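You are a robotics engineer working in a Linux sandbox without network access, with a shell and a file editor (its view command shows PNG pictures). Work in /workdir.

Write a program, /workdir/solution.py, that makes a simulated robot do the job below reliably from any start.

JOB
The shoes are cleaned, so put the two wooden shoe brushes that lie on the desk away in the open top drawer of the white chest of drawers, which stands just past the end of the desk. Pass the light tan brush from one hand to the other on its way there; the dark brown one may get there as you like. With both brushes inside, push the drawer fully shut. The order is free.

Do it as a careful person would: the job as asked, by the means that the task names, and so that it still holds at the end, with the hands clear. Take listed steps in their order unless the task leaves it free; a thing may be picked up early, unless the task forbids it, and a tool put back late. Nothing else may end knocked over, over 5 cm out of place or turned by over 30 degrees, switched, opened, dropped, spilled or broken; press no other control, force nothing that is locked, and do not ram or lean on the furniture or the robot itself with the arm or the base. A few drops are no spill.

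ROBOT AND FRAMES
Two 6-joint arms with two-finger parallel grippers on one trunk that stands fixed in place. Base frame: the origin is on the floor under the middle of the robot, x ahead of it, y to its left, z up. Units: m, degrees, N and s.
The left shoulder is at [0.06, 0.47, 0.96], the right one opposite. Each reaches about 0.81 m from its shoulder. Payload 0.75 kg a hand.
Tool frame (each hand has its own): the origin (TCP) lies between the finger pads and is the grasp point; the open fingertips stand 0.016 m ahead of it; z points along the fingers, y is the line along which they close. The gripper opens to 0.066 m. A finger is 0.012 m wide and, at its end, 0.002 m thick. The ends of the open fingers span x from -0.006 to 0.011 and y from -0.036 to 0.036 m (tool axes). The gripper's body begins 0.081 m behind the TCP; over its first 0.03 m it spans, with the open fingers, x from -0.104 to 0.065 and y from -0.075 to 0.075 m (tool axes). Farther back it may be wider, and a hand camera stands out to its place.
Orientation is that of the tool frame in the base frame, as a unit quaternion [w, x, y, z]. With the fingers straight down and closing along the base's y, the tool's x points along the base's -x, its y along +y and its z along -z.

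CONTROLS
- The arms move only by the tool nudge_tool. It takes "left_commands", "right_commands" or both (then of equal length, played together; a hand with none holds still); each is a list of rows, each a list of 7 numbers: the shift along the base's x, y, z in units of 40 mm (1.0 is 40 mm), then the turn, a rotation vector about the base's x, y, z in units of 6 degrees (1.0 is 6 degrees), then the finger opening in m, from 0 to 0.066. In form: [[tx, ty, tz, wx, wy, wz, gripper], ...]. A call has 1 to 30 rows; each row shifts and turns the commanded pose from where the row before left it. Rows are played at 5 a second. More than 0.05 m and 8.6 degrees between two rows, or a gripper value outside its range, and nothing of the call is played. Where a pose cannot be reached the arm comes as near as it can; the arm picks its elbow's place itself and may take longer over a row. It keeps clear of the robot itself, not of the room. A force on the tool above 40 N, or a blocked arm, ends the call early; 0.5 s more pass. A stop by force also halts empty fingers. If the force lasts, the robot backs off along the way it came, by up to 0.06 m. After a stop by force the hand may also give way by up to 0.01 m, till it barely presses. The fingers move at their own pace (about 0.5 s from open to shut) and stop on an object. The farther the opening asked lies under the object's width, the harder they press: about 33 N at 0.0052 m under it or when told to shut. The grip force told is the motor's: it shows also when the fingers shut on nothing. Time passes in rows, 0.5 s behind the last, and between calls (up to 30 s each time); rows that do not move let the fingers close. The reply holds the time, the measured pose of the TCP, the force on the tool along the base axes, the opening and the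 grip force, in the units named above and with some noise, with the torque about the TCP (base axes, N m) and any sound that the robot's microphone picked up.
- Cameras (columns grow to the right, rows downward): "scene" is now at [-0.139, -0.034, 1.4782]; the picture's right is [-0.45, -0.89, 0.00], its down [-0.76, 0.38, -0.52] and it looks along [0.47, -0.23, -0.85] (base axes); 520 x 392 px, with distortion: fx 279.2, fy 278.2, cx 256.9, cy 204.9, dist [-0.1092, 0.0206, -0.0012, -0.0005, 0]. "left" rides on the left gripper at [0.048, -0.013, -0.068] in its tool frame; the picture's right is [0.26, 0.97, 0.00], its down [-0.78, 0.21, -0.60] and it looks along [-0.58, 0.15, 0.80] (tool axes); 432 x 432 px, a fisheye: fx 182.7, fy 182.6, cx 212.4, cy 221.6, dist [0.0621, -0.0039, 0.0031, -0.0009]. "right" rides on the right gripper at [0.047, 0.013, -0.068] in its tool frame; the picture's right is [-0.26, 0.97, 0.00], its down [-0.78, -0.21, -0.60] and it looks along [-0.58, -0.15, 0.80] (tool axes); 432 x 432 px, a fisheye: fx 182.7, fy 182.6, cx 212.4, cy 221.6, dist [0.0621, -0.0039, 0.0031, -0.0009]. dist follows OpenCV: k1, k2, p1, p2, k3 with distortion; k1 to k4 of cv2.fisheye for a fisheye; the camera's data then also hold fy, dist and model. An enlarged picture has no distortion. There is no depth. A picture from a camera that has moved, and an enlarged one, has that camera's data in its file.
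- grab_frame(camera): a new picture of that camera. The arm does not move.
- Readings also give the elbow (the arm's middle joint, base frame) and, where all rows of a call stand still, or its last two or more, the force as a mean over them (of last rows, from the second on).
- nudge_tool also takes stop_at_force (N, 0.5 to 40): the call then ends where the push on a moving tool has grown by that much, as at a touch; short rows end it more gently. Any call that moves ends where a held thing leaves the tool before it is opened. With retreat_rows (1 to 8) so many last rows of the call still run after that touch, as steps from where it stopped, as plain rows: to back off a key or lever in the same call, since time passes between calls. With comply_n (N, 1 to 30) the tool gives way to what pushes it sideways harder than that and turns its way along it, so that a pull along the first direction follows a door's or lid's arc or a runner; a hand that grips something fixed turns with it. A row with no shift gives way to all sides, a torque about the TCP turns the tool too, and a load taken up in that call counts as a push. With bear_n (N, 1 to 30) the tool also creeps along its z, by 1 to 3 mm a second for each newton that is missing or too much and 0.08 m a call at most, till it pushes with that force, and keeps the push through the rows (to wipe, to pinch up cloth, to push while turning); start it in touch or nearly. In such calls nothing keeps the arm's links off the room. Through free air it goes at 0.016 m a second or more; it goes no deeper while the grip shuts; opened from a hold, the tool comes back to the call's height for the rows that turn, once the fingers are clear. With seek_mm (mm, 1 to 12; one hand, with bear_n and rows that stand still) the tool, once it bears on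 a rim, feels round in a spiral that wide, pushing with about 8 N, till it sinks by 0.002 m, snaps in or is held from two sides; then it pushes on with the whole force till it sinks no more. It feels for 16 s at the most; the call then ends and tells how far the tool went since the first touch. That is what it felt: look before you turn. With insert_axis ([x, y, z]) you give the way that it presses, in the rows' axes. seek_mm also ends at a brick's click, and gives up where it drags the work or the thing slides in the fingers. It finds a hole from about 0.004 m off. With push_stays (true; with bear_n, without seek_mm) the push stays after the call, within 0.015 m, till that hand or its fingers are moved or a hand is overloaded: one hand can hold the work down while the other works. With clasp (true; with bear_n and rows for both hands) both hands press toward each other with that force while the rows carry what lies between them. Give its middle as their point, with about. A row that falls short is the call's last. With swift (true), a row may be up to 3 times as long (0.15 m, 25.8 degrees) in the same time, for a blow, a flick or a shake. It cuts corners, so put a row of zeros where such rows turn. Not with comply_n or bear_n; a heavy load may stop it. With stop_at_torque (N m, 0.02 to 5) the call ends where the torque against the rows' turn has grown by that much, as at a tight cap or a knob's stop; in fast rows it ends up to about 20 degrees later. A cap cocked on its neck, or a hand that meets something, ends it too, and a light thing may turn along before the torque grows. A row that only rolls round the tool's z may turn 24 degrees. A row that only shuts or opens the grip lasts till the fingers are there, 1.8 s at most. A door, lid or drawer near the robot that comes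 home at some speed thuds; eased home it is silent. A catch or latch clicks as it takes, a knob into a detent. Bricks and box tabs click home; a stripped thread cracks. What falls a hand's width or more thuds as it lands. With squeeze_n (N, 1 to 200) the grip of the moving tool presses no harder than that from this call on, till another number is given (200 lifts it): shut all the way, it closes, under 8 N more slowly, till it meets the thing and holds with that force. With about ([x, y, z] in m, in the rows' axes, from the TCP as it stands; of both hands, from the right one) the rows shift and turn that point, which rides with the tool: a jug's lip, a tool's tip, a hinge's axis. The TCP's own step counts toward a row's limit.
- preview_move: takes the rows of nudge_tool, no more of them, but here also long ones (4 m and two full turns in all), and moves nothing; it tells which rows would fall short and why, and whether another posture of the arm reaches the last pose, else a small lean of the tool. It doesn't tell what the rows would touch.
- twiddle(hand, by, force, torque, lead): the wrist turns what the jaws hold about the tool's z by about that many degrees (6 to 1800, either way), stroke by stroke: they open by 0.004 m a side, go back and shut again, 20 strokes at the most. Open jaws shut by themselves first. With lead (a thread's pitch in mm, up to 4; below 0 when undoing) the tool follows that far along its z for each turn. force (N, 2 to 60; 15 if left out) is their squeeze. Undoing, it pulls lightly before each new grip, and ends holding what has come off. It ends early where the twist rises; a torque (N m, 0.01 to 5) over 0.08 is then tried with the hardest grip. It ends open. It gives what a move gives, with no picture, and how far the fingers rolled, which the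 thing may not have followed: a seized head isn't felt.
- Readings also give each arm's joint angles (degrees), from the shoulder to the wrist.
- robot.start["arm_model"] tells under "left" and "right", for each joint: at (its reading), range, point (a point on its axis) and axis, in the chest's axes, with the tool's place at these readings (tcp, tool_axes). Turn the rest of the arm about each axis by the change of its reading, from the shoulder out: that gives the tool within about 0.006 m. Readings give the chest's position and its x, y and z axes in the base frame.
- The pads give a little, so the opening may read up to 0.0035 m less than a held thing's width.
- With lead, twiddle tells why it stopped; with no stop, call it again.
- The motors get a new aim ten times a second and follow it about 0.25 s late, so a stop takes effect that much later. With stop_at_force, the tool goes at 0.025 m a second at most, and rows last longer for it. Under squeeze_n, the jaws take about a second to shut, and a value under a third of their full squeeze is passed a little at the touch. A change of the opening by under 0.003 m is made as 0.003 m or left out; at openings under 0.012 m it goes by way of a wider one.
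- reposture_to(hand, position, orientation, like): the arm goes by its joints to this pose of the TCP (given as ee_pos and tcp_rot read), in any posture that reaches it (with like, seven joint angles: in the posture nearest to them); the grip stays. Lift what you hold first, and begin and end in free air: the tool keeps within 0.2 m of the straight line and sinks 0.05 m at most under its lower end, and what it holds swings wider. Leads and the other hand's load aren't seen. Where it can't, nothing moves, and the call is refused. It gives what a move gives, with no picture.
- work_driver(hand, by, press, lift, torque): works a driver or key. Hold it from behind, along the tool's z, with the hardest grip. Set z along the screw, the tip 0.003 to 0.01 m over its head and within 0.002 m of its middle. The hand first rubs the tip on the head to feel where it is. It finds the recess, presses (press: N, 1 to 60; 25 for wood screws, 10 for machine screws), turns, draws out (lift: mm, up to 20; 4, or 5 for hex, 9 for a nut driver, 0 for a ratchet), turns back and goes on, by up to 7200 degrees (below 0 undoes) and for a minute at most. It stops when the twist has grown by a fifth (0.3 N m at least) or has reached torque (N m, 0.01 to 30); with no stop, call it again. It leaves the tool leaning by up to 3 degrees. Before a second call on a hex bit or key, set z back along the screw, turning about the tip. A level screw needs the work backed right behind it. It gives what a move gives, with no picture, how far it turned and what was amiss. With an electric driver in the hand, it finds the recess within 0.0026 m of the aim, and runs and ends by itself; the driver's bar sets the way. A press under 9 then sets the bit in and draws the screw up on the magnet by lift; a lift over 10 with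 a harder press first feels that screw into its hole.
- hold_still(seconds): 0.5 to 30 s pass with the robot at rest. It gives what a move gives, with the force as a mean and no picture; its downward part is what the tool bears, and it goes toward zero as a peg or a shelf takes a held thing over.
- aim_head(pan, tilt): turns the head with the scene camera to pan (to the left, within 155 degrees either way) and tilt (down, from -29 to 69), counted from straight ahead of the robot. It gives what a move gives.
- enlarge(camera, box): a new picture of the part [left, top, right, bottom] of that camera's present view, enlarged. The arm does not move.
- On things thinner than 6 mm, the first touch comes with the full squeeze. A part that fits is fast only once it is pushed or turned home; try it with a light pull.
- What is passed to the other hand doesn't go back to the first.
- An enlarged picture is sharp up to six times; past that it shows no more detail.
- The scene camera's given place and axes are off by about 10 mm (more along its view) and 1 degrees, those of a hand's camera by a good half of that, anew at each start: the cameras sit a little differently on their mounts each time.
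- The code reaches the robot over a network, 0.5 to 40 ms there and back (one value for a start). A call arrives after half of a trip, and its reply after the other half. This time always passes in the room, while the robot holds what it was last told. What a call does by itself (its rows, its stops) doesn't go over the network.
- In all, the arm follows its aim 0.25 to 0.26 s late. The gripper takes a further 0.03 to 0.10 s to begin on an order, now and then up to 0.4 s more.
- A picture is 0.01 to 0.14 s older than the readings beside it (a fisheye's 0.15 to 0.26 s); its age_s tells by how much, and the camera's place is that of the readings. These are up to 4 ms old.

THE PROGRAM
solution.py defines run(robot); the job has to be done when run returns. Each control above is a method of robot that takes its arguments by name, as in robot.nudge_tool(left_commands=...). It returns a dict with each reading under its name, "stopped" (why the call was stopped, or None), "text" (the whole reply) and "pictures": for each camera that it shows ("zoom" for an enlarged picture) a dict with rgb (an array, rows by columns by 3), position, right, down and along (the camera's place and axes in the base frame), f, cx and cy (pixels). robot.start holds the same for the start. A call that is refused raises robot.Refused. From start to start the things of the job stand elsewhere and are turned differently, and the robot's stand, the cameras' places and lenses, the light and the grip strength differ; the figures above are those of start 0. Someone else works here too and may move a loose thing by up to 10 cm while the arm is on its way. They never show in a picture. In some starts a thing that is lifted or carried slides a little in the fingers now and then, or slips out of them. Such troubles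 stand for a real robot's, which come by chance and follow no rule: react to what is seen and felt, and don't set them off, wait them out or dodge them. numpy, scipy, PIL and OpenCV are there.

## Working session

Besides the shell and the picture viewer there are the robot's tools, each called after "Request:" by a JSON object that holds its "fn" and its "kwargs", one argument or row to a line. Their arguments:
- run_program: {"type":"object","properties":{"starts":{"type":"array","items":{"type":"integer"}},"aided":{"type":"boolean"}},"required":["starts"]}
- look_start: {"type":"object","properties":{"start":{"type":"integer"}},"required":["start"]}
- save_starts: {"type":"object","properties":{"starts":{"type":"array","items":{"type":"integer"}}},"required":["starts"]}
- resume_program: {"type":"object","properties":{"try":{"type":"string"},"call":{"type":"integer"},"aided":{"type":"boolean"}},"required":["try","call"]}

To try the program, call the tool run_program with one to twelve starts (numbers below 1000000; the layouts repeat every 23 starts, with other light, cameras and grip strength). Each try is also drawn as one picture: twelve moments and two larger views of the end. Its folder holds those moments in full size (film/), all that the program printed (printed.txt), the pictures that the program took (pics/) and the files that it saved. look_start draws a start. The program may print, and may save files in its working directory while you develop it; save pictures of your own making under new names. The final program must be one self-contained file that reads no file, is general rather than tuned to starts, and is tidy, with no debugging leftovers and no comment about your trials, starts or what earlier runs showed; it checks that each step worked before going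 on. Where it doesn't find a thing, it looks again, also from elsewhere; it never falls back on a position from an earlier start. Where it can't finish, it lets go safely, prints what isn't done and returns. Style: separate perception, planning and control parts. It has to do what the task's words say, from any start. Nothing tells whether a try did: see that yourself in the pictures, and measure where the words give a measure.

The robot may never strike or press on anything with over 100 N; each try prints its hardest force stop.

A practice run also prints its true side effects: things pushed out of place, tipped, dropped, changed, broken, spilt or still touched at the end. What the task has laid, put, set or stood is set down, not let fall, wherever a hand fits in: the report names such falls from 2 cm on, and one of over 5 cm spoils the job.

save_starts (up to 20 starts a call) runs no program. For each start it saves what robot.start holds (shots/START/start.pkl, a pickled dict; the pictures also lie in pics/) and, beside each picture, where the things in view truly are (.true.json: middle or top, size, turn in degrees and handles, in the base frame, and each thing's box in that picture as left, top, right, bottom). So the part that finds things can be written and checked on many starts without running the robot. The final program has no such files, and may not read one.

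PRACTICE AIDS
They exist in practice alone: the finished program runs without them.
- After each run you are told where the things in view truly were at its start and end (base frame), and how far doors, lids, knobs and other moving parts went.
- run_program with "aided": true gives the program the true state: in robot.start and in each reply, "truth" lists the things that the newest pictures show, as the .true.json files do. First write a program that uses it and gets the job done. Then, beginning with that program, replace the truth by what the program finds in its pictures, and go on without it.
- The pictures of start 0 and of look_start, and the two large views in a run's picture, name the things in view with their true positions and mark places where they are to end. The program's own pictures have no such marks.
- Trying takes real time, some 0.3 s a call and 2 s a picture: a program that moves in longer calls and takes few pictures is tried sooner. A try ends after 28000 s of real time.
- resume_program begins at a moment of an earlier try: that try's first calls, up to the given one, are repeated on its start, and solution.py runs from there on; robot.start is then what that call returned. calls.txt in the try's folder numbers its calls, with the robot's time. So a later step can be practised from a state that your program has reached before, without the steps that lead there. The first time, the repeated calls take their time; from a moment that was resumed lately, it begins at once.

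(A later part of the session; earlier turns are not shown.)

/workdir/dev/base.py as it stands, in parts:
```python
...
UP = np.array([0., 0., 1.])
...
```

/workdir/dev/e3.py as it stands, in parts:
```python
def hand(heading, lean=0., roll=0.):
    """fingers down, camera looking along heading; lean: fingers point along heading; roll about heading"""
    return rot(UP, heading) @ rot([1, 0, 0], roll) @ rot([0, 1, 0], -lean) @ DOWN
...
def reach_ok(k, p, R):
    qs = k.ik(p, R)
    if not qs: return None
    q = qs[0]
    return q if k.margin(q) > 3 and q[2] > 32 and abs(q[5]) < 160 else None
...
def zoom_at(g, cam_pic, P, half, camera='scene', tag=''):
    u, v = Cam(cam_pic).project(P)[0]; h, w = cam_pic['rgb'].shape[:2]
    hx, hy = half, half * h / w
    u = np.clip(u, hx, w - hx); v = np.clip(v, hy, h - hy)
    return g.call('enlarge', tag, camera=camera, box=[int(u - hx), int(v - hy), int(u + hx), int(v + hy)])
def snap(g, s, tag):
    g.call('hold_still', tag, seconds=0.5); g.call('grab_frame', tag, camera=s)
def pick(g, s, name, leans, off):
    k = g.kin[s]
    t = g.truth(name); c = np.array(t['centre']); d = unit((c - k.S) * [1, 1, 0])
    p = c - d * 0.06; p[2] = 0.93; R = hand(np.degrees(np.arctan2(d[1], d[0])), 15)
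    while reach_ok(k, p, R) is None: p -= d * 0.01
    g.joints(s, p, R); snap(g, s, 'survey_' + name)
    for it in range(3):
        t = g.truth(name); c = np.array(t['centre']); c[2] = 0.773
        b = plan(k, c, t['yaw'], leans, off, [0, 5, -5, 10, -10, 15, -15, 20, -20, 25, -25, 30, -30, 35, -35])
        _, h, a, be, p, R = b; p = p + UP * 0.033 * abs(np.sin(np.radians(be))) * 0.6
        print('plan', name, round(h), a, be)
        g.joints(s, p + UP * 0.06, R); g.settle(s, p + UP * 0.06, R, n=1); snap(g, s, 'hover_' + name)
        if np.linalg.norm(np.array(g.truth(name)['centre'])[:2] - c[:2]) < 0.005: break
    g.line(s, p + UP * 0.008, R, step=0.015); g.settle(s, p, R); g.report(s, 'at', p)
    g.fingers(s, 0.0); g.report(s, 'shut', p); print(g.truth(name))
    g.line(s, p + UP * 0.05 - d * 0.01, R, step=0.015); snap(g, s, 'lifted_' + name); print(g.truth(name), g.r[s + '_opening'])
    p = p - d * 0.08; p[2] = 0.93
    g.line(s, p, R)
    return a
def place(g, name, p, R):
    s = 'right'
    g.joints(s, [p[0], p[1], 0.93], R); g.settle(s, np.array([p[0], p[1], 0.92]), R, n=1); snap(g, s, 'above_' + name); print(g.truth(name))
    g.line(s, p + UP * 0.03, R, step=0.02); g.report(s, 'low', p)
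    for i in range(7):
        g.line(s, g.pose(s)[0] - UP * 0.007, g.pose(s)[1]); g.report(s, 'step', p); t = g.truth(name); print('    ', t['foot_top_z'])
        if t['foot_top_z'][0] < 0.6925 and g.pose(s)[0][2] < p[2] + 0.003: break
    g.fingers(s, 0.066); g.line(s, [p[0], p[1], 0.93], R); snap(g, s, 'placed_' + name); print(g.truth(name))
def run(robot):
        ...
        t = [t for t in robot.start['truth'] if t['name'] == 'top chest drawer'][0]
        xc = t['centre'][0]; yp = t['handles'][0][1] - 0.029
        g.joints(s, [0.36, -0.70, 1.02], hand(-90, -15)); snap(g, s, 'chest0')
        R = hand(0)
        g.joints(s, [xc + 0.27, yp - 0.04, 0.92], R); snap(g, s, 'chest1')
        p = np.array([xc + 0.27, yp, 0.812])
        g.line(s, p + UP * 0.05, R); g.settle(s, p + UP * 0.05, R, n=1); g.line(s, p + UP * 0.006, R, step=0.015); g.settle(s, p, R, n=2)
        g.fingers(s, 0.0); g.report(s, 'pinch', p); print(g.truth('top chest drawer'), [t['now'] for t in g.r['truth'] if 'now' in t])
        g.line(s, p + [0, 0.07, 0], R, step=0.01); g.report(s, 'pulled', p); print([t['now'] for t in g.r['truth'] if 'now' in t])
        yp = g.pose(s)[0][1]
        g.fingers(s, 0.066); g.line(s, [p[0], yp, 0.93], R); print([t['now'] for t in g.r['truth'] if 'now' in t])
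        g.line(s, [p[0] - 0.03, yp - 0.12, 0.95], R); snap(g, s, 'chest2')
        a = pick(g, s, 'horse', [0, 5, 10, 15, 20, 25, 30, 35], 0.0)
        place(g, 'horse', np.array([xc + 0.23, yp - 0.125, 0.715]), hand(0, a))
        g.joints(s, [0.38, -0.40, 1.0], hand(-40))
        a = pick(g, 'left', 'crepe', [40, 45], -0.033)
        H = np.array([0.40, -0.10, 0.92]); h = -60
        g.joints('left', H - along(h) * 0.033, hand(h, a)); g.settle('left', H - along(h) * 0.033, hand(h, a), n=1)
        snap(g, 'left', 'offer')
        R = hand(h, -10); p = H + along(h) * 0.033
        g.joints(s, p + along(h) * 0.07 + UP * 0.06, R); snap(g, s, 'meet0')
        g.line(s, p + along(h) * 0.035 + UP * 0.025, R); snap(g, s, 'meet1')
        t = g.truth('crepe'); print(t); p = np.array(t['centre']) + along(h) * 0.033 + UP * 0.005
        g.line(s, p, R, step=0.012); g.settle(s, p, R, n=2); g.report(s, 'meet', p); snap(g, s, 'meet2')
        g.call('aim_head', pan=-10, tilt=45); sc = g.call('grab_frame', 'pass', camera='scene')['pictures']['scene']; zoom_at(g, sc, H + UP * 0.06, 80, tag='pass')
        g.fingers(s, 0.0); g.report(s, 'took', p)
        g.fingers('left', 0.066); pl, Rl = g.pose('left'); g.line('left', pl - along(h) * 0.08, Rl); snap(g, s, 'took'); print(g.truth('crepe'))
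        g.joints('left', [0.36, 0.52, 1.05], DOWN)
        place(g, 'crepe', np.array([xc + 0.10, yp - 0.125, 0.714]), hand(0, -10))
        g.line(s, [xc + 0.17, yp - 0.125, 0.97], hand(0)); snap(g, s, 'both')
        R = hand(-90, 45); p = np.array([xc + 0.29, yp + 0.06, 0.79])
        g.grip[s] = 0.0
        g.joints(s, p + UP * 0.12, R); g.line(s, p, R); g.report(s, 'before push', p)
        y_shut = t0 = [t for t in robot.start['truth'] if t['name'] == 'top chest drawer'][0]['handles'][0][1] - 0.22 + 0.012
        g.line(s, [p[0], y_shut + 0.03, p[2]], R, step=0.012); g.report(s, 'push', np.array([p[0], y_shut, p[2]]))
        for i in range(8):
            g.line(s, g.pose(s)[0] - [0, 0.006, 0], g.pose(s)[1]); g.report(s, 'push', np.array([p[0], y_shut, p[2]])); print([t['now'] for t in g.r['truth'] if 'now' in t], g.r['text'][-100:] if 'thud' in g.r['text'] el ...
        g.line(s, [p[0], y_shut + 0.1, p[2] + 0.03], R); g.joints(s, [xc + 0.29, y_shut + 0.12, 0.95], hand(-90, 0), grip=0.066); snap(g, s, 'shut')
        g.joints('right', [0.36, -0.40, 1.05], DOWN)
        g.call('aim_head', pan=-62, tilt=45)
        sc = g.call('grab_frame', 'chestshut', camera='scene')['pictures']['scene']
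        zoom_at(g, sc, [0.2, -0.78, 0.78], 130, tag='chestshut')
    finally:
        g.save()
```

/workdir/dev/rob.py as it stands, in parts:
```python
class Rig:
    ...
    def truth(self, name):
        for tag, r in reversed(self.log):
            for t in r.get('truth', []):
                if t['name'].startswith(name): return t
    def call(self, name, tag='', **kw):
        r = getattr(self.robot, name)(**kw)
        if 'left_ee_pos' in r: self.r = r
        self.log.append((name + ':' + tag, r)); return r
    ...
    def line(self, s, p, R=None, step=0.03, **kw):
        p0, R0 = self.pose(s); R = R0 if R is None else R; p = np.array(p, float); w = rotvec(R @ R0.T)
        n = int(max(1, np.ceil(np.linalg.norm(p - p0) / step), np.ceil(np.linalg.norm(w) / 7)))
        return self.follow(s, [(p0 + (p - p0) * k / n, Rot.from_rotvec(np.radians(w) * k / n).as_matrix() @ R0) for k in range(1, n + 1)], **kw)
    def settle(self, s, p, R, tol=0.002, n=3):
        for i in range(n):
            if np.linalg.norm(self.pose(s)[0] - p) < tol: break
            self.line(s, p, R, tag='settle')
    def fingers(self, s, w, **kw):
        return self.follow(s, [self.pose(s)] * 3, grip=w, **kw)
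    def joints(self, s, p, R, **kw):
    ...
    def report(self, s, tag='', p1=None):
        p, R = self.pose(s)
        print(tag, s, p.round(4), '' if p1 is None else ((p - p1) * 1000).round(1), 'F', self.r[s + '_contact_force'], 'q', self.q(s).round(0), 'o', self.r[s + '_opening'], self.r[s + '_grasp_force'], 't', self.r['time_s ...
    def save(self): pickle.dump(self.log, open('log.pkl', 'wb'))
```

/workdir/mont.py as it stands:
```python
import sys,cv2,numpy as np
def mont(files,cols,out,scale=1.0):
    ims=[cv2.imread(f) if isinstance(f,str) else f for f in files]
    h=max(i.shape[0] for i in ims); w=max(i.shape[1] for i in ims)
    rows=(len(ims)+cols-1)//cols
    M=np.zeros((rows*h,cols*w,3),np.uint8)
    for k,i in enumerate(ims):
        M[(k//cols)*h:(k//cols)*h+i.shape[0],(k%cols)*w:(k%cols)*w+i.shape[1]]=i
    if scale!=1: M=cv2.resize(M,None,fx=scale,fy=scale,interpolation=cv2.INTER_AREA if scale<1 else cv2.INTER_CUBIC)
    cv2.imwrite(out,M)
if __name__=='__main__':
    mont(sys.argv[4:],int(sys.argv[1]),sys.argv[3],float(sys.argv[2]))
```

```bash
cd /workdir; head -44 runs/008_start3/printed.txt | cut -c1-200 | sed "s/'size'.*'yaw'/yaw/"; cat > lg.py <<'E'
import sys,pickle,cv2,numpy as np
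from mont import mont
def pics(run,pat=None):
    out=[]
    for t,r in pickle.load(open(run+'/log.pkl','rb')):
        if t=='start': continue
        for c,p in r.get('pictures',{}).items():
            if pat is None or any(x in t for x in pat.split(',')):
                im=p['rgb'][...,::-1].copy(); cv2.putText(im,t.split(':')[1],(2,12),0,0.45,(0,255,0),1); out.append(im)
    return out
if __name__=='__main__':
    ims=[]
    for run in sys.argv[4:]: ims+=pics(run,sys.argv[3] or None)
    mont(ims,int(sys.argv[1]),'v/a.png',float(sys.argv[2]))
E
python3 lg.py 5 0.72 'horse,crepe,offer,meet,pass,took,both,frame:shut,chest0,chest1,chest2' runs/008_start3
```

```text
pinch right [ 0.3292 -0.6506  0.8109] [-0.8 -1.6 -1.1] F [2.3, -3.6, 6.0] q [-34.  14. 126.  -0.  41. -34.] o 0.0184 23.6 t 18.2
{'name': 'top chest drawer inside', 'top': [0.06, -0.849, 0.692], yaw: 180.0} [0.2023]
 STOP stopped in row 8 (right hand): the force on the tool passed its limit at 40 N (the readings are from after the stop); the commanded pose is now the measured one
pulled right [ 0.3294 -0.6085  0.8108] [-0.6 40.5 -1.2] F [-6.6, 3.4, -0.9] q [-26.  10. 131.  -3.  37. -24.] o 0.0184 23.7 t 20.4
[0.244]
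[0.244]
plan horse 323 0 0
at right [ 0.6193 -0.3096  0.7722] [-0.7 -0.6 -0.8] F [8.0, 2.0, 4.5] q [16. 62. 44.  0. 75. 53.] o 0.066 0.1 t 35.3
shut right [ 0.6189 -0.3097  0.771 ] [-1.1 -0.7 -2. ] F [-5.8, -1.3, 4.8] q [16. 62. 44.  0. 75. 53.] o 0.037 24.2 t 36.6
{'name': 'horsehair buffing brush', 'centre': [0.619, -0.31, 0.768], yaw: 142.0, 'tilt': 0, 'foot_top_z': [0.75, 0.786]}
{'name': 'horsehair buffing brush', 'centre': [0.606, -0.315, 0.795], yaw: 142.0, 'tilt': 2, 'foot_top_z': [0.776, 0.814]} 0.037
{'name': 'horsehair buffing brush', 'centre': [0.289, -0.734, 0.921], yaw: 179.0, 'tilt': 4, 'foot_top_z': [0.898, 0.943]}
low right [ 0.29   -0.7333  0.7514] [-0.   0.2 36.4] F [0.1, -0.7, 4.6] q [-49.  26. 121.  -0.  32. -48.] o 0.0368 24.2 t 47.9
step right [ 0.2893 -0.7324  0.7437] [-0.7  1.1 28.7] F [-2.2, 1.8, 5.3] q [-49.  27. 121.  -0.  31. -48.] o 0.0368 24.6 t 48.6
     [0.719, 0.762]
step right [ 0.2889 -0.7324  0.7363] [-1.1  1.1 21.3] F [-2.6, 1.0, 3.9] q [-49.  28. 121.  -0.  30. -48.] o 0.0368 24.7 t 49.3
     [0.711, 0.754]
step right [ 0.2882 -0.7312  0.7287] [-1.8  2.3 13.7] F [-5.4, 5.1, 5.7] q [-49.  30. 121.  -0.  29. -48.] o 0.0368 24.3 t 50.0
     [0.704, 0.746]
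step right [ 0.2879 -0.7309  0.7221] [-2.1  2.6  7.1] F [-4.5, 4.2, 4.7] q [-49.  31. 121.  -0.  28. -48.] o 0.0368 24.0 t 50.7
     [0.697, 0.739]
step right [ 0.2872 -0.7302  0.715 ] [-2.8  3.3  0. ] F [-6.2, 6.4, 8.2] q [-49.  32. 121.  -0.  27. -48.] o 0.0368 23.9 t 51.4
     [0.691, 0.732]
{'name': 'horsehair buffing brush', 'centre': [0.287, -0.731, 0.709], yaw: 178.0, 'tilt': 0, 'foot_top_z': [0.691, 0.727]}
plan crepe 36 40 0
at left [0.5688 0.4262 0.7713] [-0.5  0.6 -1.7] F [-12.3, 3.5, 7.3] q [ -16.   38.  102.   70.   32. -112.] o 0.066 0.0 t 68.2
shut left [0.5698 0.4265 0.7714] [ 0.5  0.9 -1.6] F [-12.9, 5.0, 6.6] q [ -16.   39.  102.   70.   33. -112.] o 0.0329 24.3 t 69.5
{'name': 'crepe suede brush', 'centre': [0.599, 0.442, 0.767], yaw: -141.0, 'tilt': 0, 'foot_top_z': [0.75, 0.783]}
{'name': 'crepe suede brush', 'centre': [0.587, 0.444, 0.799], yaw: -141.0, 'tilt': 2, 'foot_top_z': [0.782, 0.817]} 0.0329
{'name': 'crepe suede brush', 'centre': [0.4, -0.1, 0.907], yaw: 123.0, 'tilt': 2, 'foot_top_z': [0.888, 0.926]}
meet right [ 0.4167 -0.1297  0.912 ] [ 0.2 -1.1  0. ] F [4.6, 2.5, 6.0] q [40. 29. 77. 11. 72. 96.] o 0.0658 0.1 t 84.5
took right [ 0.4157 -0.13    0.9095] [-0.8 -1.4 -2.5] F [-3.2, -3.2, 2.2] q [40. 29. 78. 11. 72. 97.] o 0.0336 23.9 t 88.0
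{'name': 'crepe suede brush', 'centre': [0.398, -0.102, 0.906], yaw: 123.0, 'tilt': 2, 'foot_top_z': [0.887, 0.925]}
{'name': 'crepe suede brush', 'centre': [0.128, -0.734, 0.914], yaw: -178.0, 'tilt': 2, 'foot_top_z': [0.896, 0.932]}
low right [ 0.1585 -0.7355  0.7528] [-1.5 -2.  38.8] F [0.4, -3.1, 5.0] q [-63.  21. 133. -18.  30. -47.] o 0.0336 23.8 t 104.9
step right [ 0.1582 -0.7346  0.745 ] [-1.8 -1.1 31. ] F [0.1, -1.8, 6.0] q [-63.  22. 133. -19.  29. -46.] o 0.0336 24.1 t 105.6
     [0.721, 0.755]
step right [ 0.1578 -0.7339  0.7379] [-2.2 -0.4 23.9] F [-2.1, -0.4, 5.9] q [-63.  24. 133. -20.  28. -45.] o 0.0336 24.2 t 106.3
     [0.714, 0.748]
step right [ 0.1577 -0.733   0.73  ] [-2.3  0.5 16. ] F [-1.0, 1.1, 6.3] q [-63.  25. 133. -20.  26. -44.] o 0.0336 23.9 t 107.0
     [0.707, 0.741]
step right [ 0.1564 -0.7312  0.7229] [-3.6  2.3  8.9] F [-3.4, 5.9, 7.5] q [-63.  27. 133. -21.  25. -44.] o 0.0336 24.2 t 107.7
     [0.7, 0.734]
step right [ 0.1558 -0.7303  0.7159] [-4.2  3.2  1.9] F [-3.5, 7.8, 7.9] q [-63.  28. 133. -22.  24. -42.] o 0.0336 24.2 t 108.4
```

View /workdir/v/a.png

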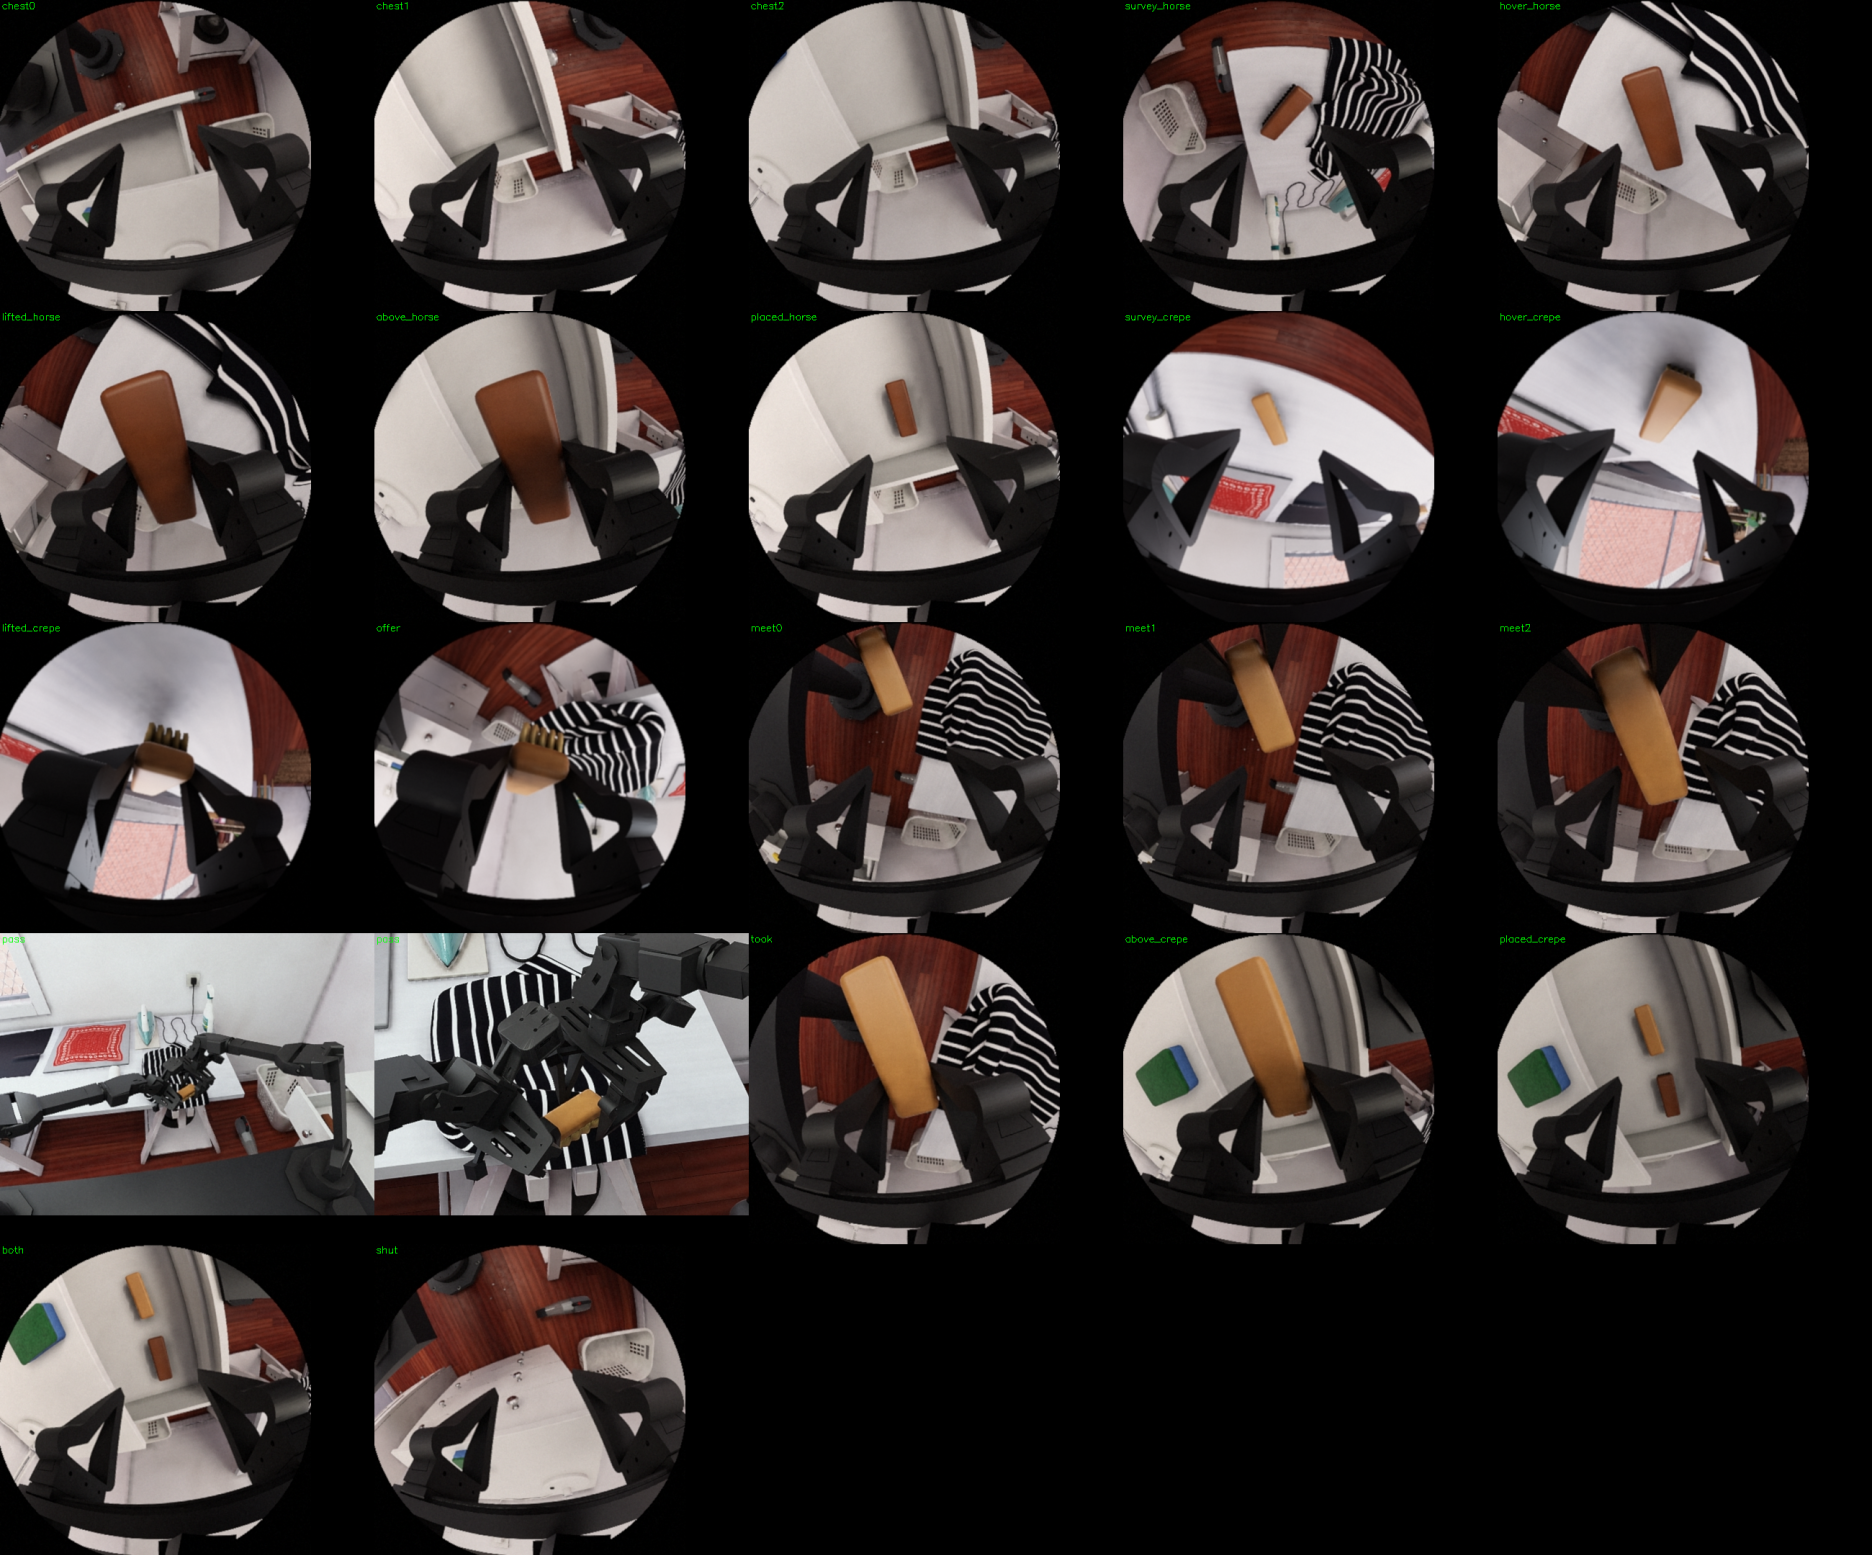

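```bash
cd /workdir; python3 - <<'E'
s=open('dev/e3.py').read()
s=s.replace("g.line(s, p + [0, 0.07, 0], R, step=0.01)","g.line(s, p + [0, min(0.06, -0.622 - yp), 0], R, step=0.01)")
s=s.replace("yp - 0.125","yp - 0.108")
a=s.index("    g.line(s, p + UP * 0.03, R, step=0.02); g.report(s, 'low', p)"); b=s.index("    g.fingers(s, 0.066); g.line(s, [p[0], p[1], 0.93], R); snap(g, s, 'placed_'")
s=s[:a]+"    g.line(s, p + UP * 0.02, R, step=0.025); g.line(s, p, R, step=0.01); g.report(s, 'low', p); print(g.truth(name))\n"+s[b:]
a=s.index("        for i in range(8):"); b=s.index("        g.line(s, [p[0], y_shut + 0.1")
s=s[:a]+"        g.line(s, [p[0], y_shut - 0.006, p[2]], R, step=0.005); g.report(s, 'push', np.array([p[0], y_shut, p[2]]))\n"+s[b:]
s=s.replace("step=0.012); g.report(s, 'push'","step=0.02); g.report(s, 'push'")
s=s.replace("        g.joints(s, p + UP * 0.06, R); g.settle(","""        if a > 15:
            Rl = hand(h, 10); pl = c + UP * 0.08
            while reach_ok(k, pl, Rl) is None: pl = pl - d * 0.01
            g.joints(s, pl, Rl); snap(g, s, 'look_' + name)
        g.joints(s, p + UP * 0.06, R); g.settle(""")
s=s.replace("print(g.truth(name)","print(short(g.truth(name))").replace("print(g.truth('crepe'))","print(short(g.truth('crepe')))").replace("print(t);","print(short(t));")
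s=s.replace("def snap(","def short(t): return f\"   {t['name'][:5]} {t['centre']} yaw {t['yaw']} tilt {t['tilt']} {t['foot_top_z']}\"\ndef snap(")
s=s.replace("        g.save()","        g.save(); print('.' * 1500)")
s=s.replace("g.call('aim_head', pan=-10, tilt=45); sc = g.call('grab_frame', 'pass', camera='scene')['pictures']['scene']; zoom_at(g, sc, H + UP * 0.06, 80, tag='pass')","pass")
s=s.replace("print('.' * 1500)","print('\\n' * 2500)")
open('dev/e3.py','w').write(s)
E
cat dev/base.py dev/rob.py dev/e3.py > solution.py; python3 -m py_compile solution.py
```

```text
(no output)
```

Request:
{"fn": "run_program", "kwargs": {
  "starts": [12,19,14,0,29,8,16,32],
  "aided": true
}}

```text
start 12: the program ran to its end; ended at 147 s after 117 calls; force stops 0; side effects: none; picture: runs/009_start12/film.png
truly, at the start (base frame, m): horsehair buffing brush middle [0.735, -0.35, 0.768], turned -102.0 degrees; top chest drawer inside top [0.11, -0.851, 0.692], turned 180.0 degrees; crepe suede brush middle [0.59, 0.586, 0.766], turned -90.0 degrees; top chest drawer middle [0.11, -0.791, 0.723], slid to 0.2 (shut 0.0, open 0.343)
truly, at the end (base frame, m): top chest drawer middle [0.11, -0.991, 0.723], slid to -0.0 (shut 0.0, open 0.343)
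truly, parts that move: top chest drawer slides from 0 (shut) to 343 (open) mm: 200 at the start, -0 to 231.6 on the way, -0 at the end; desk lamp switch slides from 0 (shut) to 2 (open) mm: -0 at the start, -0 to -0 on the way, -0 at the end; spray bottle trigger turns from 0 (shut) to 20 (open) degrees: -0 at the start, -0 to -0 on the way, -0 at the end; second chest drawer slides from 0 (shut) to 343 (open) mm: 0 at the start, 0 to 0 on the way, 0 at the end; lint roller drum turns from 0 (shut) to 360 (open) degrees: 0 at the start, 0 to 0 on the way, 0 at the end; third chest drawer slides from 0 (shut) to 343 (open) mm: 0 at the start, 0 to 0 on the way, 0 at the end

start 19: the program crashed; ended at 69 s after 60 calls; force stops 1, the hardest at 40 N; side effects: none; picture: runs/009_start19/film.png
truly, at the start (base frame, m): horsehair buffing brush middle [0.729, -0.409, 0.768], turned 160.0 degrees; top chest drawer inside top [0.11, -0.901, 0.692], turned 180.0 degrees; crepe suede brush middle [0.742, 0.513, 0.766], turned -74.0 degrees; top chest drawer middle [0.11, -0.841, 0.723], slid to 0.2 (shut 0.0, open 0.343); lint roller middle [0.668, 0.133, 0.776], turned 0.0 degrees
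truly, at the end (base frame, m): horsehair buffing brush middle [0.357, -0.736, 0.709], turned -178.0 degrees; top chest drawer inside top [0.11, -0.844, 0.692], turned 180.0 degrees; crepe suede brush middle [0.742, 0.513, 0.766], turned -74.0 degrees; top chest drawer middle [0.11, -0.783, 0.723], slid to 0.2572 (shut 0.0, open 0.343); lint roller drum middle [0.725, 0.133, 0.776], turned to 0.0 degrees (shut 0.0, open 360.0); lint roller middle [0.668, 0.133, 0.776], turned 0.0 degrees
truly, parts that move: top chest drawer slides from 0 (shut) to 343 (open) mm: 200 at the start, 200 to 264.5 on the way, 257.2 at the end; desk lamp switch slides from 0 (shut) to 2 (open) mm: -0 at the start, -0 to -0 on the way, -0 at the end; second chest drawer slides from 0 (shut) to 343 (open) mm: 0 at the start, 0 to 0 on the way, 0 at the end; lint roller drum turns from 0 (shut) to 360 (open) degrees: 0 at the start, 0 to 0 on the way, 0 at the end
































































































































































































































































































































































































































































































































































































































































































































































































































































































































































































































































































































































































































































































































































































































































































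







































































































































































































































































































































































































































































































































Traceback (most recent call last):
  File "solution.py", line 216, in run
    a = pick(g, 'left', 'crepe', [40, 45], -0.033)
  File "solution.py", line 172, in pick
    _, h, a, be, p, R = b; p = p + UP * 0.033 * abs(np.sin(np.radians(be))) * 0.6
    ^^^^^^^^^^^^^^^^^
TypeError: cannot unpack non-iterable NoneType object

start 14: the program crashed; ended at 74 s after 63 calls; force stops 0; side effects: none; picture: runs/009_start14/film.png
truly, at the start (base frame, m): horsehair buffing brush middle [0.687, -0.411, 0.768], turned 40.0 degrees; top chest drawer inside top [0.11, -0.951, 0.692], turned 180.0 degrees; crepe suede brush middle [0.724, 0.346, 0.766], turned 58.0 degrees; top chest drawer middle [0.11, -0.891, 0.723], slid to 0.2 (shut 0.0, open 0.343); lint roller middle [0.668, 0.083, 0.776], turned 0.0 degrees
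truly, at the end (base frame, m): horsehair buffing brush middle [0.339, -0.799, 0.709], turned 2.0 degrees; top chest drawer inside top [0.11, -0.892, 0.692], turned 180.0 degrees; crepe suede brush middle [0.773, 0.319, 0.766], turned 56.0 degrees; top chest drawer middle [0.11, -0.832, 0.723], slid to 0.259 (shut 0.0, open 0.343); lint roller drum middle [0.725, 0.083, 0.776], turned to 0.0 degrees (shut 0.0, open 360.0); lint roller middle [0.668, 0.083, 0.776], turned 0.0 degrees; cotton neck scarf middle [1.051, 0.24, 0.763], its own corners [[0.853, 0.053, 0.767], [1.219, 0.049, 0.764], [1.235, 0.408, 0.764], [0.869, 0.413, 0.763]], 100% lying open; felt pressing mat middle [1.05, 0.24, 0.756], turned 0.0 degrees
truly, parts that move: top chest drawer slides from 0 (shut) to 343 (open) mm: 200 at the start, 200 to 259 on the way, 259 at the end; desk lamp switch slides from 0 (shut) to 2 (open) mm: -0 at the start, -0 to -0 on the way, -0 at the end; second chest drawer slides from 0 (shut) to 343 (open) mm: 0 at the start, 0 to 0 on the way, 0 at the end; lint roller drum turns from 0 (shut) to 360 (open) degrees: 0 at the start, 0 to 0 on the way, 0 at the end

























































































































































































































































































































































































































































































































































































































































































































































































































































































































































































































































































































































































































































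














































































































































































































































































































































































































































































































































































































































































































































































Traceback (most recent call last):
  File "solution.py", line 216, in run
    a = pick(g, 'left', 'crepe', [40, 45], -0.033)
  File "solution.py", line 172, in pick
    _, h, a, be, p, R = b; p = p + UP * 0.033 * abs(np.sin(np.radians(be))) * 0.6
    ^^^^^^^^^^^^^^^^^
TypeError: cannot unpack non-iterable NoneType object

start 0: the program ran to its end; ended at 147 s after 122 calls; force stops 0; side effects: shoe brush on the floor; picture: runs/009_start0/film.png
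truly, at the start (base frame, m): horsehair buffing brush middle [0.626, -0.36, 0.768], turned -144.0 degrees; top chest drawer inside top [0.06, -0.851, 0.692], turned 180.0 degrees; top chest drawer middle [0.06, -0.791, 0.723], slid to 0.2 (shut 0.0, open 0.343); lint roller middle [0.618, 0.183, 0.776], turned 0.0 degrees
truly, at the end (base frame, m): top chest drawer middle [0.06, -0.991, 0.723], slid to -0.0 (shut 0.0, open 0.343)
truly, parts that move: top chest drawer slides from 0 (shut) to 343 (open) mm: 200 at the start, -0 to 225 on the way, -0 at the end; desk lamp switch slides from 0 (shut) to 2 (open) mm: -0 at the start, -0 to -0 on the way, -0 at the end; second chest drawer slides from 0 (shut) to 343 (open) mm: 0 at the start, 0 to 0 on the way, 0 at the end; lint roller drum turns from 0 (shut) to 360 (open) degrees: 0 at the start, 0 to 0 on the way, 0 at the end; third chest drawer slides from 0 (shut) to 343 (open) mm: 0 at the start, 0 to 0 on the way, 0 at the end

start 29: the program ran to its end; ended at 147 s after 123 calls; force stops 0; side effects: none; picture: runs/009_start29/film.png
truly, at the start (base frame, m): horsehair buffing brush middle [0.566, -0.424, 0.768], turned -4.0 degrees; top chest drawer inside top [0.01, -0.901, 0.692], turned 180.0 degrees; crepe suede brush middle [0.587, 0.513, 0.766], turned 139.0 degrees; top chest drawer middle [0.01, -0.841, 0.723], slid to 0.2 (shut 0.0, open 0.343)
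truly, at the end (base frame, m): crepe suede brush middle [0.078, -1.009, 0.708], turned 179.0 degrees; top chest drawer middle [0.01, -1.041, 0.723], slid to -0.0 (shut 0.0, open 0.343)
truly, parts that move: top chest drawer slides from 0 (shut) to 343 (open) mm: 200 at the start, -0 to 253.9 on the way, -0 at the end; desk lamp switch slides from 0 (shut) to 2 (open) mm: -0 at the start, -0 to -0 on the way, -0 at the end; lint roller drum turns from 0 (shut) to 360 (open) degrees: 0 at the start, 0 to 0 on the way, 0 at the end; second chest drawer slides from 0 (shut) to 343 (open) mm: 0 at the start, 0 to 0 on the way, 0 at the end

start 8: the program ran to its end; ended at 140 s after 119 calls; force stops 0; side effects: none; picture: runs/009_start8/film.png
truly, at the start (base frame, m): horsehair buffing brush middle [0.704, -0.312, 0.768], turned -140.0 degrees; top chest drawer inside top [0.16, -0.851, 0.692], turned 180.0 degrees; crepe suede brush middle [0.756, 0.565, 0.766], turned 170.0 degrees; top chest drawer middle [0.16, -0.791, 0.723], slid to 0.2 (shut 0.0, open 0.343)
truly, at the end (base frame, m): crepe suede brush middle [0.22, -0.959, 0.708], turned -178.0 degrees; top chest drawer middle [0.16, -0.991, 0.723], slid to -0.0 (shut 0.0, open 0.343)
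truly, parts that move: top chest drawer slides from 0 (shut) to 343 (open) mm: 200 at the start, -0 to 233.7 on the way, -0 at the end; desk lamp switch slides from 0 (shut) to 2 (open) mm: -0 at the start, -0 to -0 on the way, -0 at the end; second chest drawer slides from 0 (shut) to 343 (open) mm: 0 at the start, 0 to 0 on the way, 0 at the end; lint roller drum turns from 0 (shut) to 360 (open) degrees: 0 at the start, 0 to 0 on the way, 0 at the end

start 16: the program ran to its end; ended at 135 s after 111 calls; force stops 1, the hardest at 40 N; side effects: none; picture: runs/009_start16/film.png
truly, at the start (base frame, m): horsehair buffing brush middle [0.579, -0.345, 0.768], turned 7.0 degrees; top chest drawer inside top [0.06, -0.851, 0.692], turned 180.0 degrees; crepe suede brush middle [0.601, 0.547, 0.766], turned -88.0 degrees; top chest drawer middle [0.06, -0.791, 0.723], slid to 0.2 (shut 0.0, open 0.343); lint roller middle [0.618, 0.183, 0.776], turned 0.0 degrees
truly, at the end (base frame, m): crepe suede brush middle [0.122, -0.968, 0.708], turned 180.0 degrees; top chest drawer middle [0.06, -0.991, 0.723], slid to -0.0 (shut 0.0, open 0.343)
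truly, parts that move: top chest drawer slides from 0 (shut) to 343 (open) mm: 200 at the start, -0 to 229.5 on the way, -0 at the end; desk lamp switch slides from 0 (shut) to 2 (open) mm: -0 at the start, -0 to -0 on the way, -0 at the end; lint roller drum turns from 0 (shut) to 360 (open) degrees: 0 at the start, 0 to 0 on the way, 0 at the end; second chest drawer slides from 0 (shut) to 343 (open) mm: 0 at the start, 0 to 0 on the way, 0 at the end

start 32: the program ran to its end; ended at 150 s after 126 calls; force stops 2, the hardest at 40 N; side effects: none; picture: runs/009_start32/film.png
truly, at the start (base frame, m): horsehair buffing brush middle [0.561, -0.355, 0.768], turned 74.0 degrees; top chest drawer inside top [0.06, -0.851, 0.692], turned 180.0 degrees; crepe suede brush middle [0.669, 0.561, 0.766], turned -179.0 degrees; top chest drawer middle [0.06, -0.791, 0.723], slid to 0.2 (shut 0.0, open 0.343); lint roller middle [0.618, 0.183, 0.776], turned 0.0 degrees
truly, at the end (base frame, m): top chest drawer middle [0.06, -0.991, 0.723], slid to -0.0 (shut 0.0, open 0.343)
truly, parts that move: top chest drawer slides from 0 (shut) to 343 (open) mm: 200 at the start, -0 to 232.8 on the way, -0 at the end; desk lamp switch slides from 0 (shut) to 2 (open) mm: -0 at the start, -0 to -0 on the way, -0 at the end; second chest drawer slides from 0 (shut) to 343 (open) mm: 0 at the start, 0 to 0 on the way, 0 at the end; lint roller drum turns from 0 (shut) to 360 (open) degrees: 0 at the start, 0 to 0 on the way, 0 at the end
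```

```bash
cd /workdir; sed -i "s/; print('\\\\n' \* 2500)//" dev/e3.py; for s in 0 12; do echo == $s; grep -v '^$' runs/009_start$s/printed.txt | grep -v "^{" | cut -c1-170| sed 's/ q \[.*\] o / o /'; done; for s in 19 16 32; do echo == $s;  grep -B1 -A2 STOP runs/009_start$s/printed.txt | cut -c1-170; done; grep -h plan runs/009_*/printed.txt | tr '\n' ';'
```

```text
== 0
pinch right [ 0.3306 -0.6501  0.8117] [ 0.6 -1.1 -0.3] F [5.4, -2.4, 9.4] o 0.018 32.5 t 21.7
pulled right [ 0.3304 -0.6259  0.8117] [ 0.4 23.1 -0.3] F [7.4, -10.0, 8.3] o 0.018 32.4 t 22.8
[0.225]
[0.225]
plan horse 36 0 0
at right [ 0.6269 -0.3599  0.7722] [ 0.9  0.1 -0.8] F [-25.4, -5.1, 2.6] o 0.066 0.1 t 38.5
shut right [ 0.628  -0.3601  0.7731] [ 2.  -0.1  0.1] F [-16.2, -3.6, 3.0] o 0.0367 32.5 t 39.9
   horse [0.626, -0.36, 0.768] yaw -144.0 tilt 0 [0.75, 0.786]
   horse [0.608, -0.362, 0.795] yaw -144.0 tilt 2 [0.774, 0.815] 0.0367
   horse [0.285, -0.738, 0.924] yaw -179.0 tilt 1 [0.906, 0.943]
low right [ 0.287  -0.7308  0.7136] [-3.   3.1 -1.4] F [-5.9, 7.3, 9.3] o 0.0367 32.4 t 52.1
   horse [0.284, -0.734, 0.71] yaw -179.0 tilt 1 [0.691, 0.729]
   horse [0.284, -0.734, 0.709] yaw -179.0 tilt 0 [0.691, 0.727]
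plan crepe 282 40 0
at left [0.5245 0.5061 0.7729] [ 1.4  0.8 -0.1] F [-12.8, -3.9, 6.0] o 0.066 0.1 t 72.9
shut left [0.5248 0.5064 0.7727] [ 1.7  1.1 -0.3] F [-8.3, -0.8, 5.8] o 0.0329 33.4 t 74.2
   crepe [0.529, 0.472, 0.766] yaw 103.0 tilt 0 [0.75, 0.783]
   crepe [0.517, 0.469, 0.802] yaw 102.0 tilt 1 [0.785, 0.819] 0.0329
 STOP stopped in row 5 (left hand): the held thing left the tool; the commanded pose is now the measured one
   crepe [-0.428, 0.81, 0.016] yaw -85.0 tilt 180 [0.0, 0.033]
meet right [ 0.3886 -0.1069  0.8921] [ 800.1 -888.3  871.1] F [1.9, -7.0, 5.4] o 0.0658 0.1 t 98.2
took right [ 0.3884 -0.1069  0.8916] [ 799.9 -888.3  870.6] F [-1.0, -9.6, 4.1] o 0.0 25.7 t 100.7
   crepe [-0.428, 0.81, 0.016] yaw -85.0 tilt 180 [0.0, 0.033]
   crepe [-0.428, 0.81, 0.016] yaw -85.0 tilt 180 [0.0, 0.033]
low right [ 0.1569 -0.7304  0.7113] [-3.1  3.5 -2.7] F [-4.3, 5.8, 7.1] o 0.0 26.5 t 119.5
   crepe [-0.428, 0.81, 0.016] yaw -85.0 tilt 180 [0.0, 0.033]
   crepe [-0.428, 0.81, 0.016] yaw -85.0 tilt 180 [0.0, 0.033]
before push right [ 0.3515 -0.5644  0.7902] [1.5 1.5 0.2] F [3.9, -0.2, 4.5] o 0.0 23.5 t 132.4
push right [ 0.3496 -0.7914  0.7856] [-0.4 36.6 -4.4] F [-5.2, 9.8, 6.9] o 0.0 22.6 t 135.3
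push right [ 0.3471 -0.8316  0.7882] [-2.9 -3.6 -1.8] F [-13.0, 20.1, 11.1] o 0.0 23.1 t 137.6
== 12
pinch right [ 0.38   -0.6516  0.8106] [ 0.  -2.6 -1.4] F [-3.5, -1.1, 6.4] o 0.0309 30.5 t 22.5
pulled right [ 0.3799 -0.6258  0.8106] [-0.1 23.2 -1.4] F [11.3, -8.3, 2.7] o 0.0309 30.9 t 23.6
[0.2314]
[0.2316]
plan horse 78 5 -30
at right [ 0.7346 -0.3493  0.7817] [-0.4  0.7 -1.2] F [-25.6, -4.9, 5.9] o 0.066 0.0 t 40.3
shut right [ 0.7362 -0.3498  0.7837] [1.2 0.2 0.8] F [-10.6, -3.0, 8.0] o 0.0445 29.2 t 41.7
   horse [0.742, -0.349, 0.769] yaw -104.0 tilt 4 [0.75, 0.789]
   horse [0.725, -0.352, 0.784] yaw -106.0 tilt 6 [0.764, 0.804] 0.0422
   horse [0.347, -0.734, 0.915] yaw 177.0 tilt 21 [0.89, 0.94]
low right [ 0.3402 -0.7332  0.7203] [0.2 0.6 5.3] F [-10.2, 8.9, 21.3] o 0.0391 30.3 t 54.9
   horse [0.345, -0.74, 0.709] yaw 175.0 tilt 0 [0.691, 0.727]
   horse [0.345, -0.74, 0.709] yaw 175.0 tilt 0 [0.691, 0.727]
plan crepe 90 40 0
at left [0.591  0.5519 0.7717] [ 1.  -1.1 -1.3] F [-11.7, 0.2, 4.8] o 0.066 0.0 t 75.1
shut left [0.5919 0.5516 0.7723] [ 1.9 -1.4 -0.7] F [-12.6, 0.5, 2.7] o 0.0347 31.2 t 76.4
   crepe [0.597, 0.586, 0.767] yaw -85.0 tilt 0 [0.75, 0.783]
 STOP stopped in row 4 (left hand): the held thing left the tool; the commanded pose is now the measured one
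   crepe [0.588, 0.586, 0.766] yaw -87.0 tilt 0 [0.75, 0.783] 0.0
   crepe [0.588, 0.586, 0.766] yaw -87.0 tilt 0 [0.75, 0.783]
meet right [ 0.4616 -0.0381  0.9149] [-142.9 -595.5  143.9] F [-16.8, -16.5, -2.8] o 0.066 0.0 t 98.2
took right [ 0.4611 -0.038   0.9142] [-143.4 -595.4  143.2] F [-14.1, -15.0, -2.1] o 0.0 24.1 t 100.8
   crepe [0.588, 0.586, 0.766] yaw -87.0 tilt 0 [0.75, 0.783]
   crepe [0.588, 0.586, 0.766] yaw -87.0 tilt 0 [0.75, 0.783]
low right [ 0.2074 -0.7313  0.7138] [-2.6  2.5 -0.2] F [-4.4, 6.3, 7.8] o 0.0 24.3 t 120.2
   crepe [0.588, 0.586, 0.766] yaw -87.0 tilt 0 [0.75, 0.783]
   crepe [0.588, 0.586, 0.766] yaw -87.0 tilt 0 [0.75, 0.783]
before push right [ 0.3986 -0.5654  0.7915] [-1.4  0.4  1.5] F [3.0, 0.2, 4.7] o 0.0 23.6 t 132.3
push right [ 0.4015 -0.7907  0.7862] [ 1.5 37.3 -3.8] F [-7.7, 9.7, 6.7] o 0.0 24.0 t 135.3
push right [ 0.4003 -0.8282  0.7861] [ 0.3 -0.2 -3.9] F [-15.3, 23.9, 12.0] o 0.0 23.6 t 137.7
== 19
   horse [0.345, -0.74, 0.923] yaw -175.0 tilt 5 [0.9, 0.946]
 STOP stopped in row 3 (right hand): the force on the tool passed its limit at 40 N (the readings are from after the stop); the commanded pose is now the measured one
low right [ 0.3398 -0.7535  0.7321] [-0.2  0.8 17.1] F [6.9, -11.6, -10.5] q [ -58.   33.  123.   77.   26. -129.] o 0.0369 32.2 t 58.1
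   horse [0.356, -0.736, 0.733] yaw -175.0 tilt 7 [0.707, 0.758]
== 16
   crepe [0.129, -0.738, 0.907] yaw 179.0 tilt 13 [0.879, 0.936]
 STOP stopped in row 3 (right hand): the force on the tool passed its limit at 40 N (the readings are from after the stop); the commanded pose is now the measured one
low right [ 0.1533 -0.7363  0.7252] [-6.7 -1.5 11.2] F [-0.3, -0.5, 3.1] q [-64.  27. 132. -22.  27. -44.] o 0.0331 32.6 t 107.9
   crepe [0.122, -0.74, 0.708] yaw 180.0 tilt 0 [0.691, 0.725]
== 32
plan crepe 348 40 0
settle STOP stopped in row 2 (left hand): the force on the tool passed its limit at 40 N (the readings are from after the stop); the commanded pose is now the measured on
settle STOP stopped in row 1 (left hand): the force on the tool passed its limit at 40 N (the readings are from after the stop); the commanded pose is now the measured on
at left [0.6337 0.643  0.7989] [ 7.   3.1 25.9] F [-1.1, -1.2, 1.5] q [ 24.  44.  85. -59.  27.  84.] o 0.066 0.1 t 78.5
shut left [0.6342 0.6414 0.8005] [ 7.5  1.5 27.5] F [2.8, 1.2, 2.0] q [ 24.  44.  85. -58.  26.  84.] o 0.0 19.5 t 80.0
plan horse 36 0 0;plan crepe 282 40 0;plan horse 78 5 -30;plan crepe 90 40 0;plan horse 40 15 0;plan crepe 58 40 -25;plan horse 7 0 0;plan crepe 92 40 0;plan horse 340 30 0;plan horse -4 0 0;plan crepe 319 40 0;plan crepe 313 40 0;plan horse 74 0 0;plan crepe 1 40 0;plan crepe 348 40 0;plan horse 40 25 0;plan crepe 350 40 0;
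```

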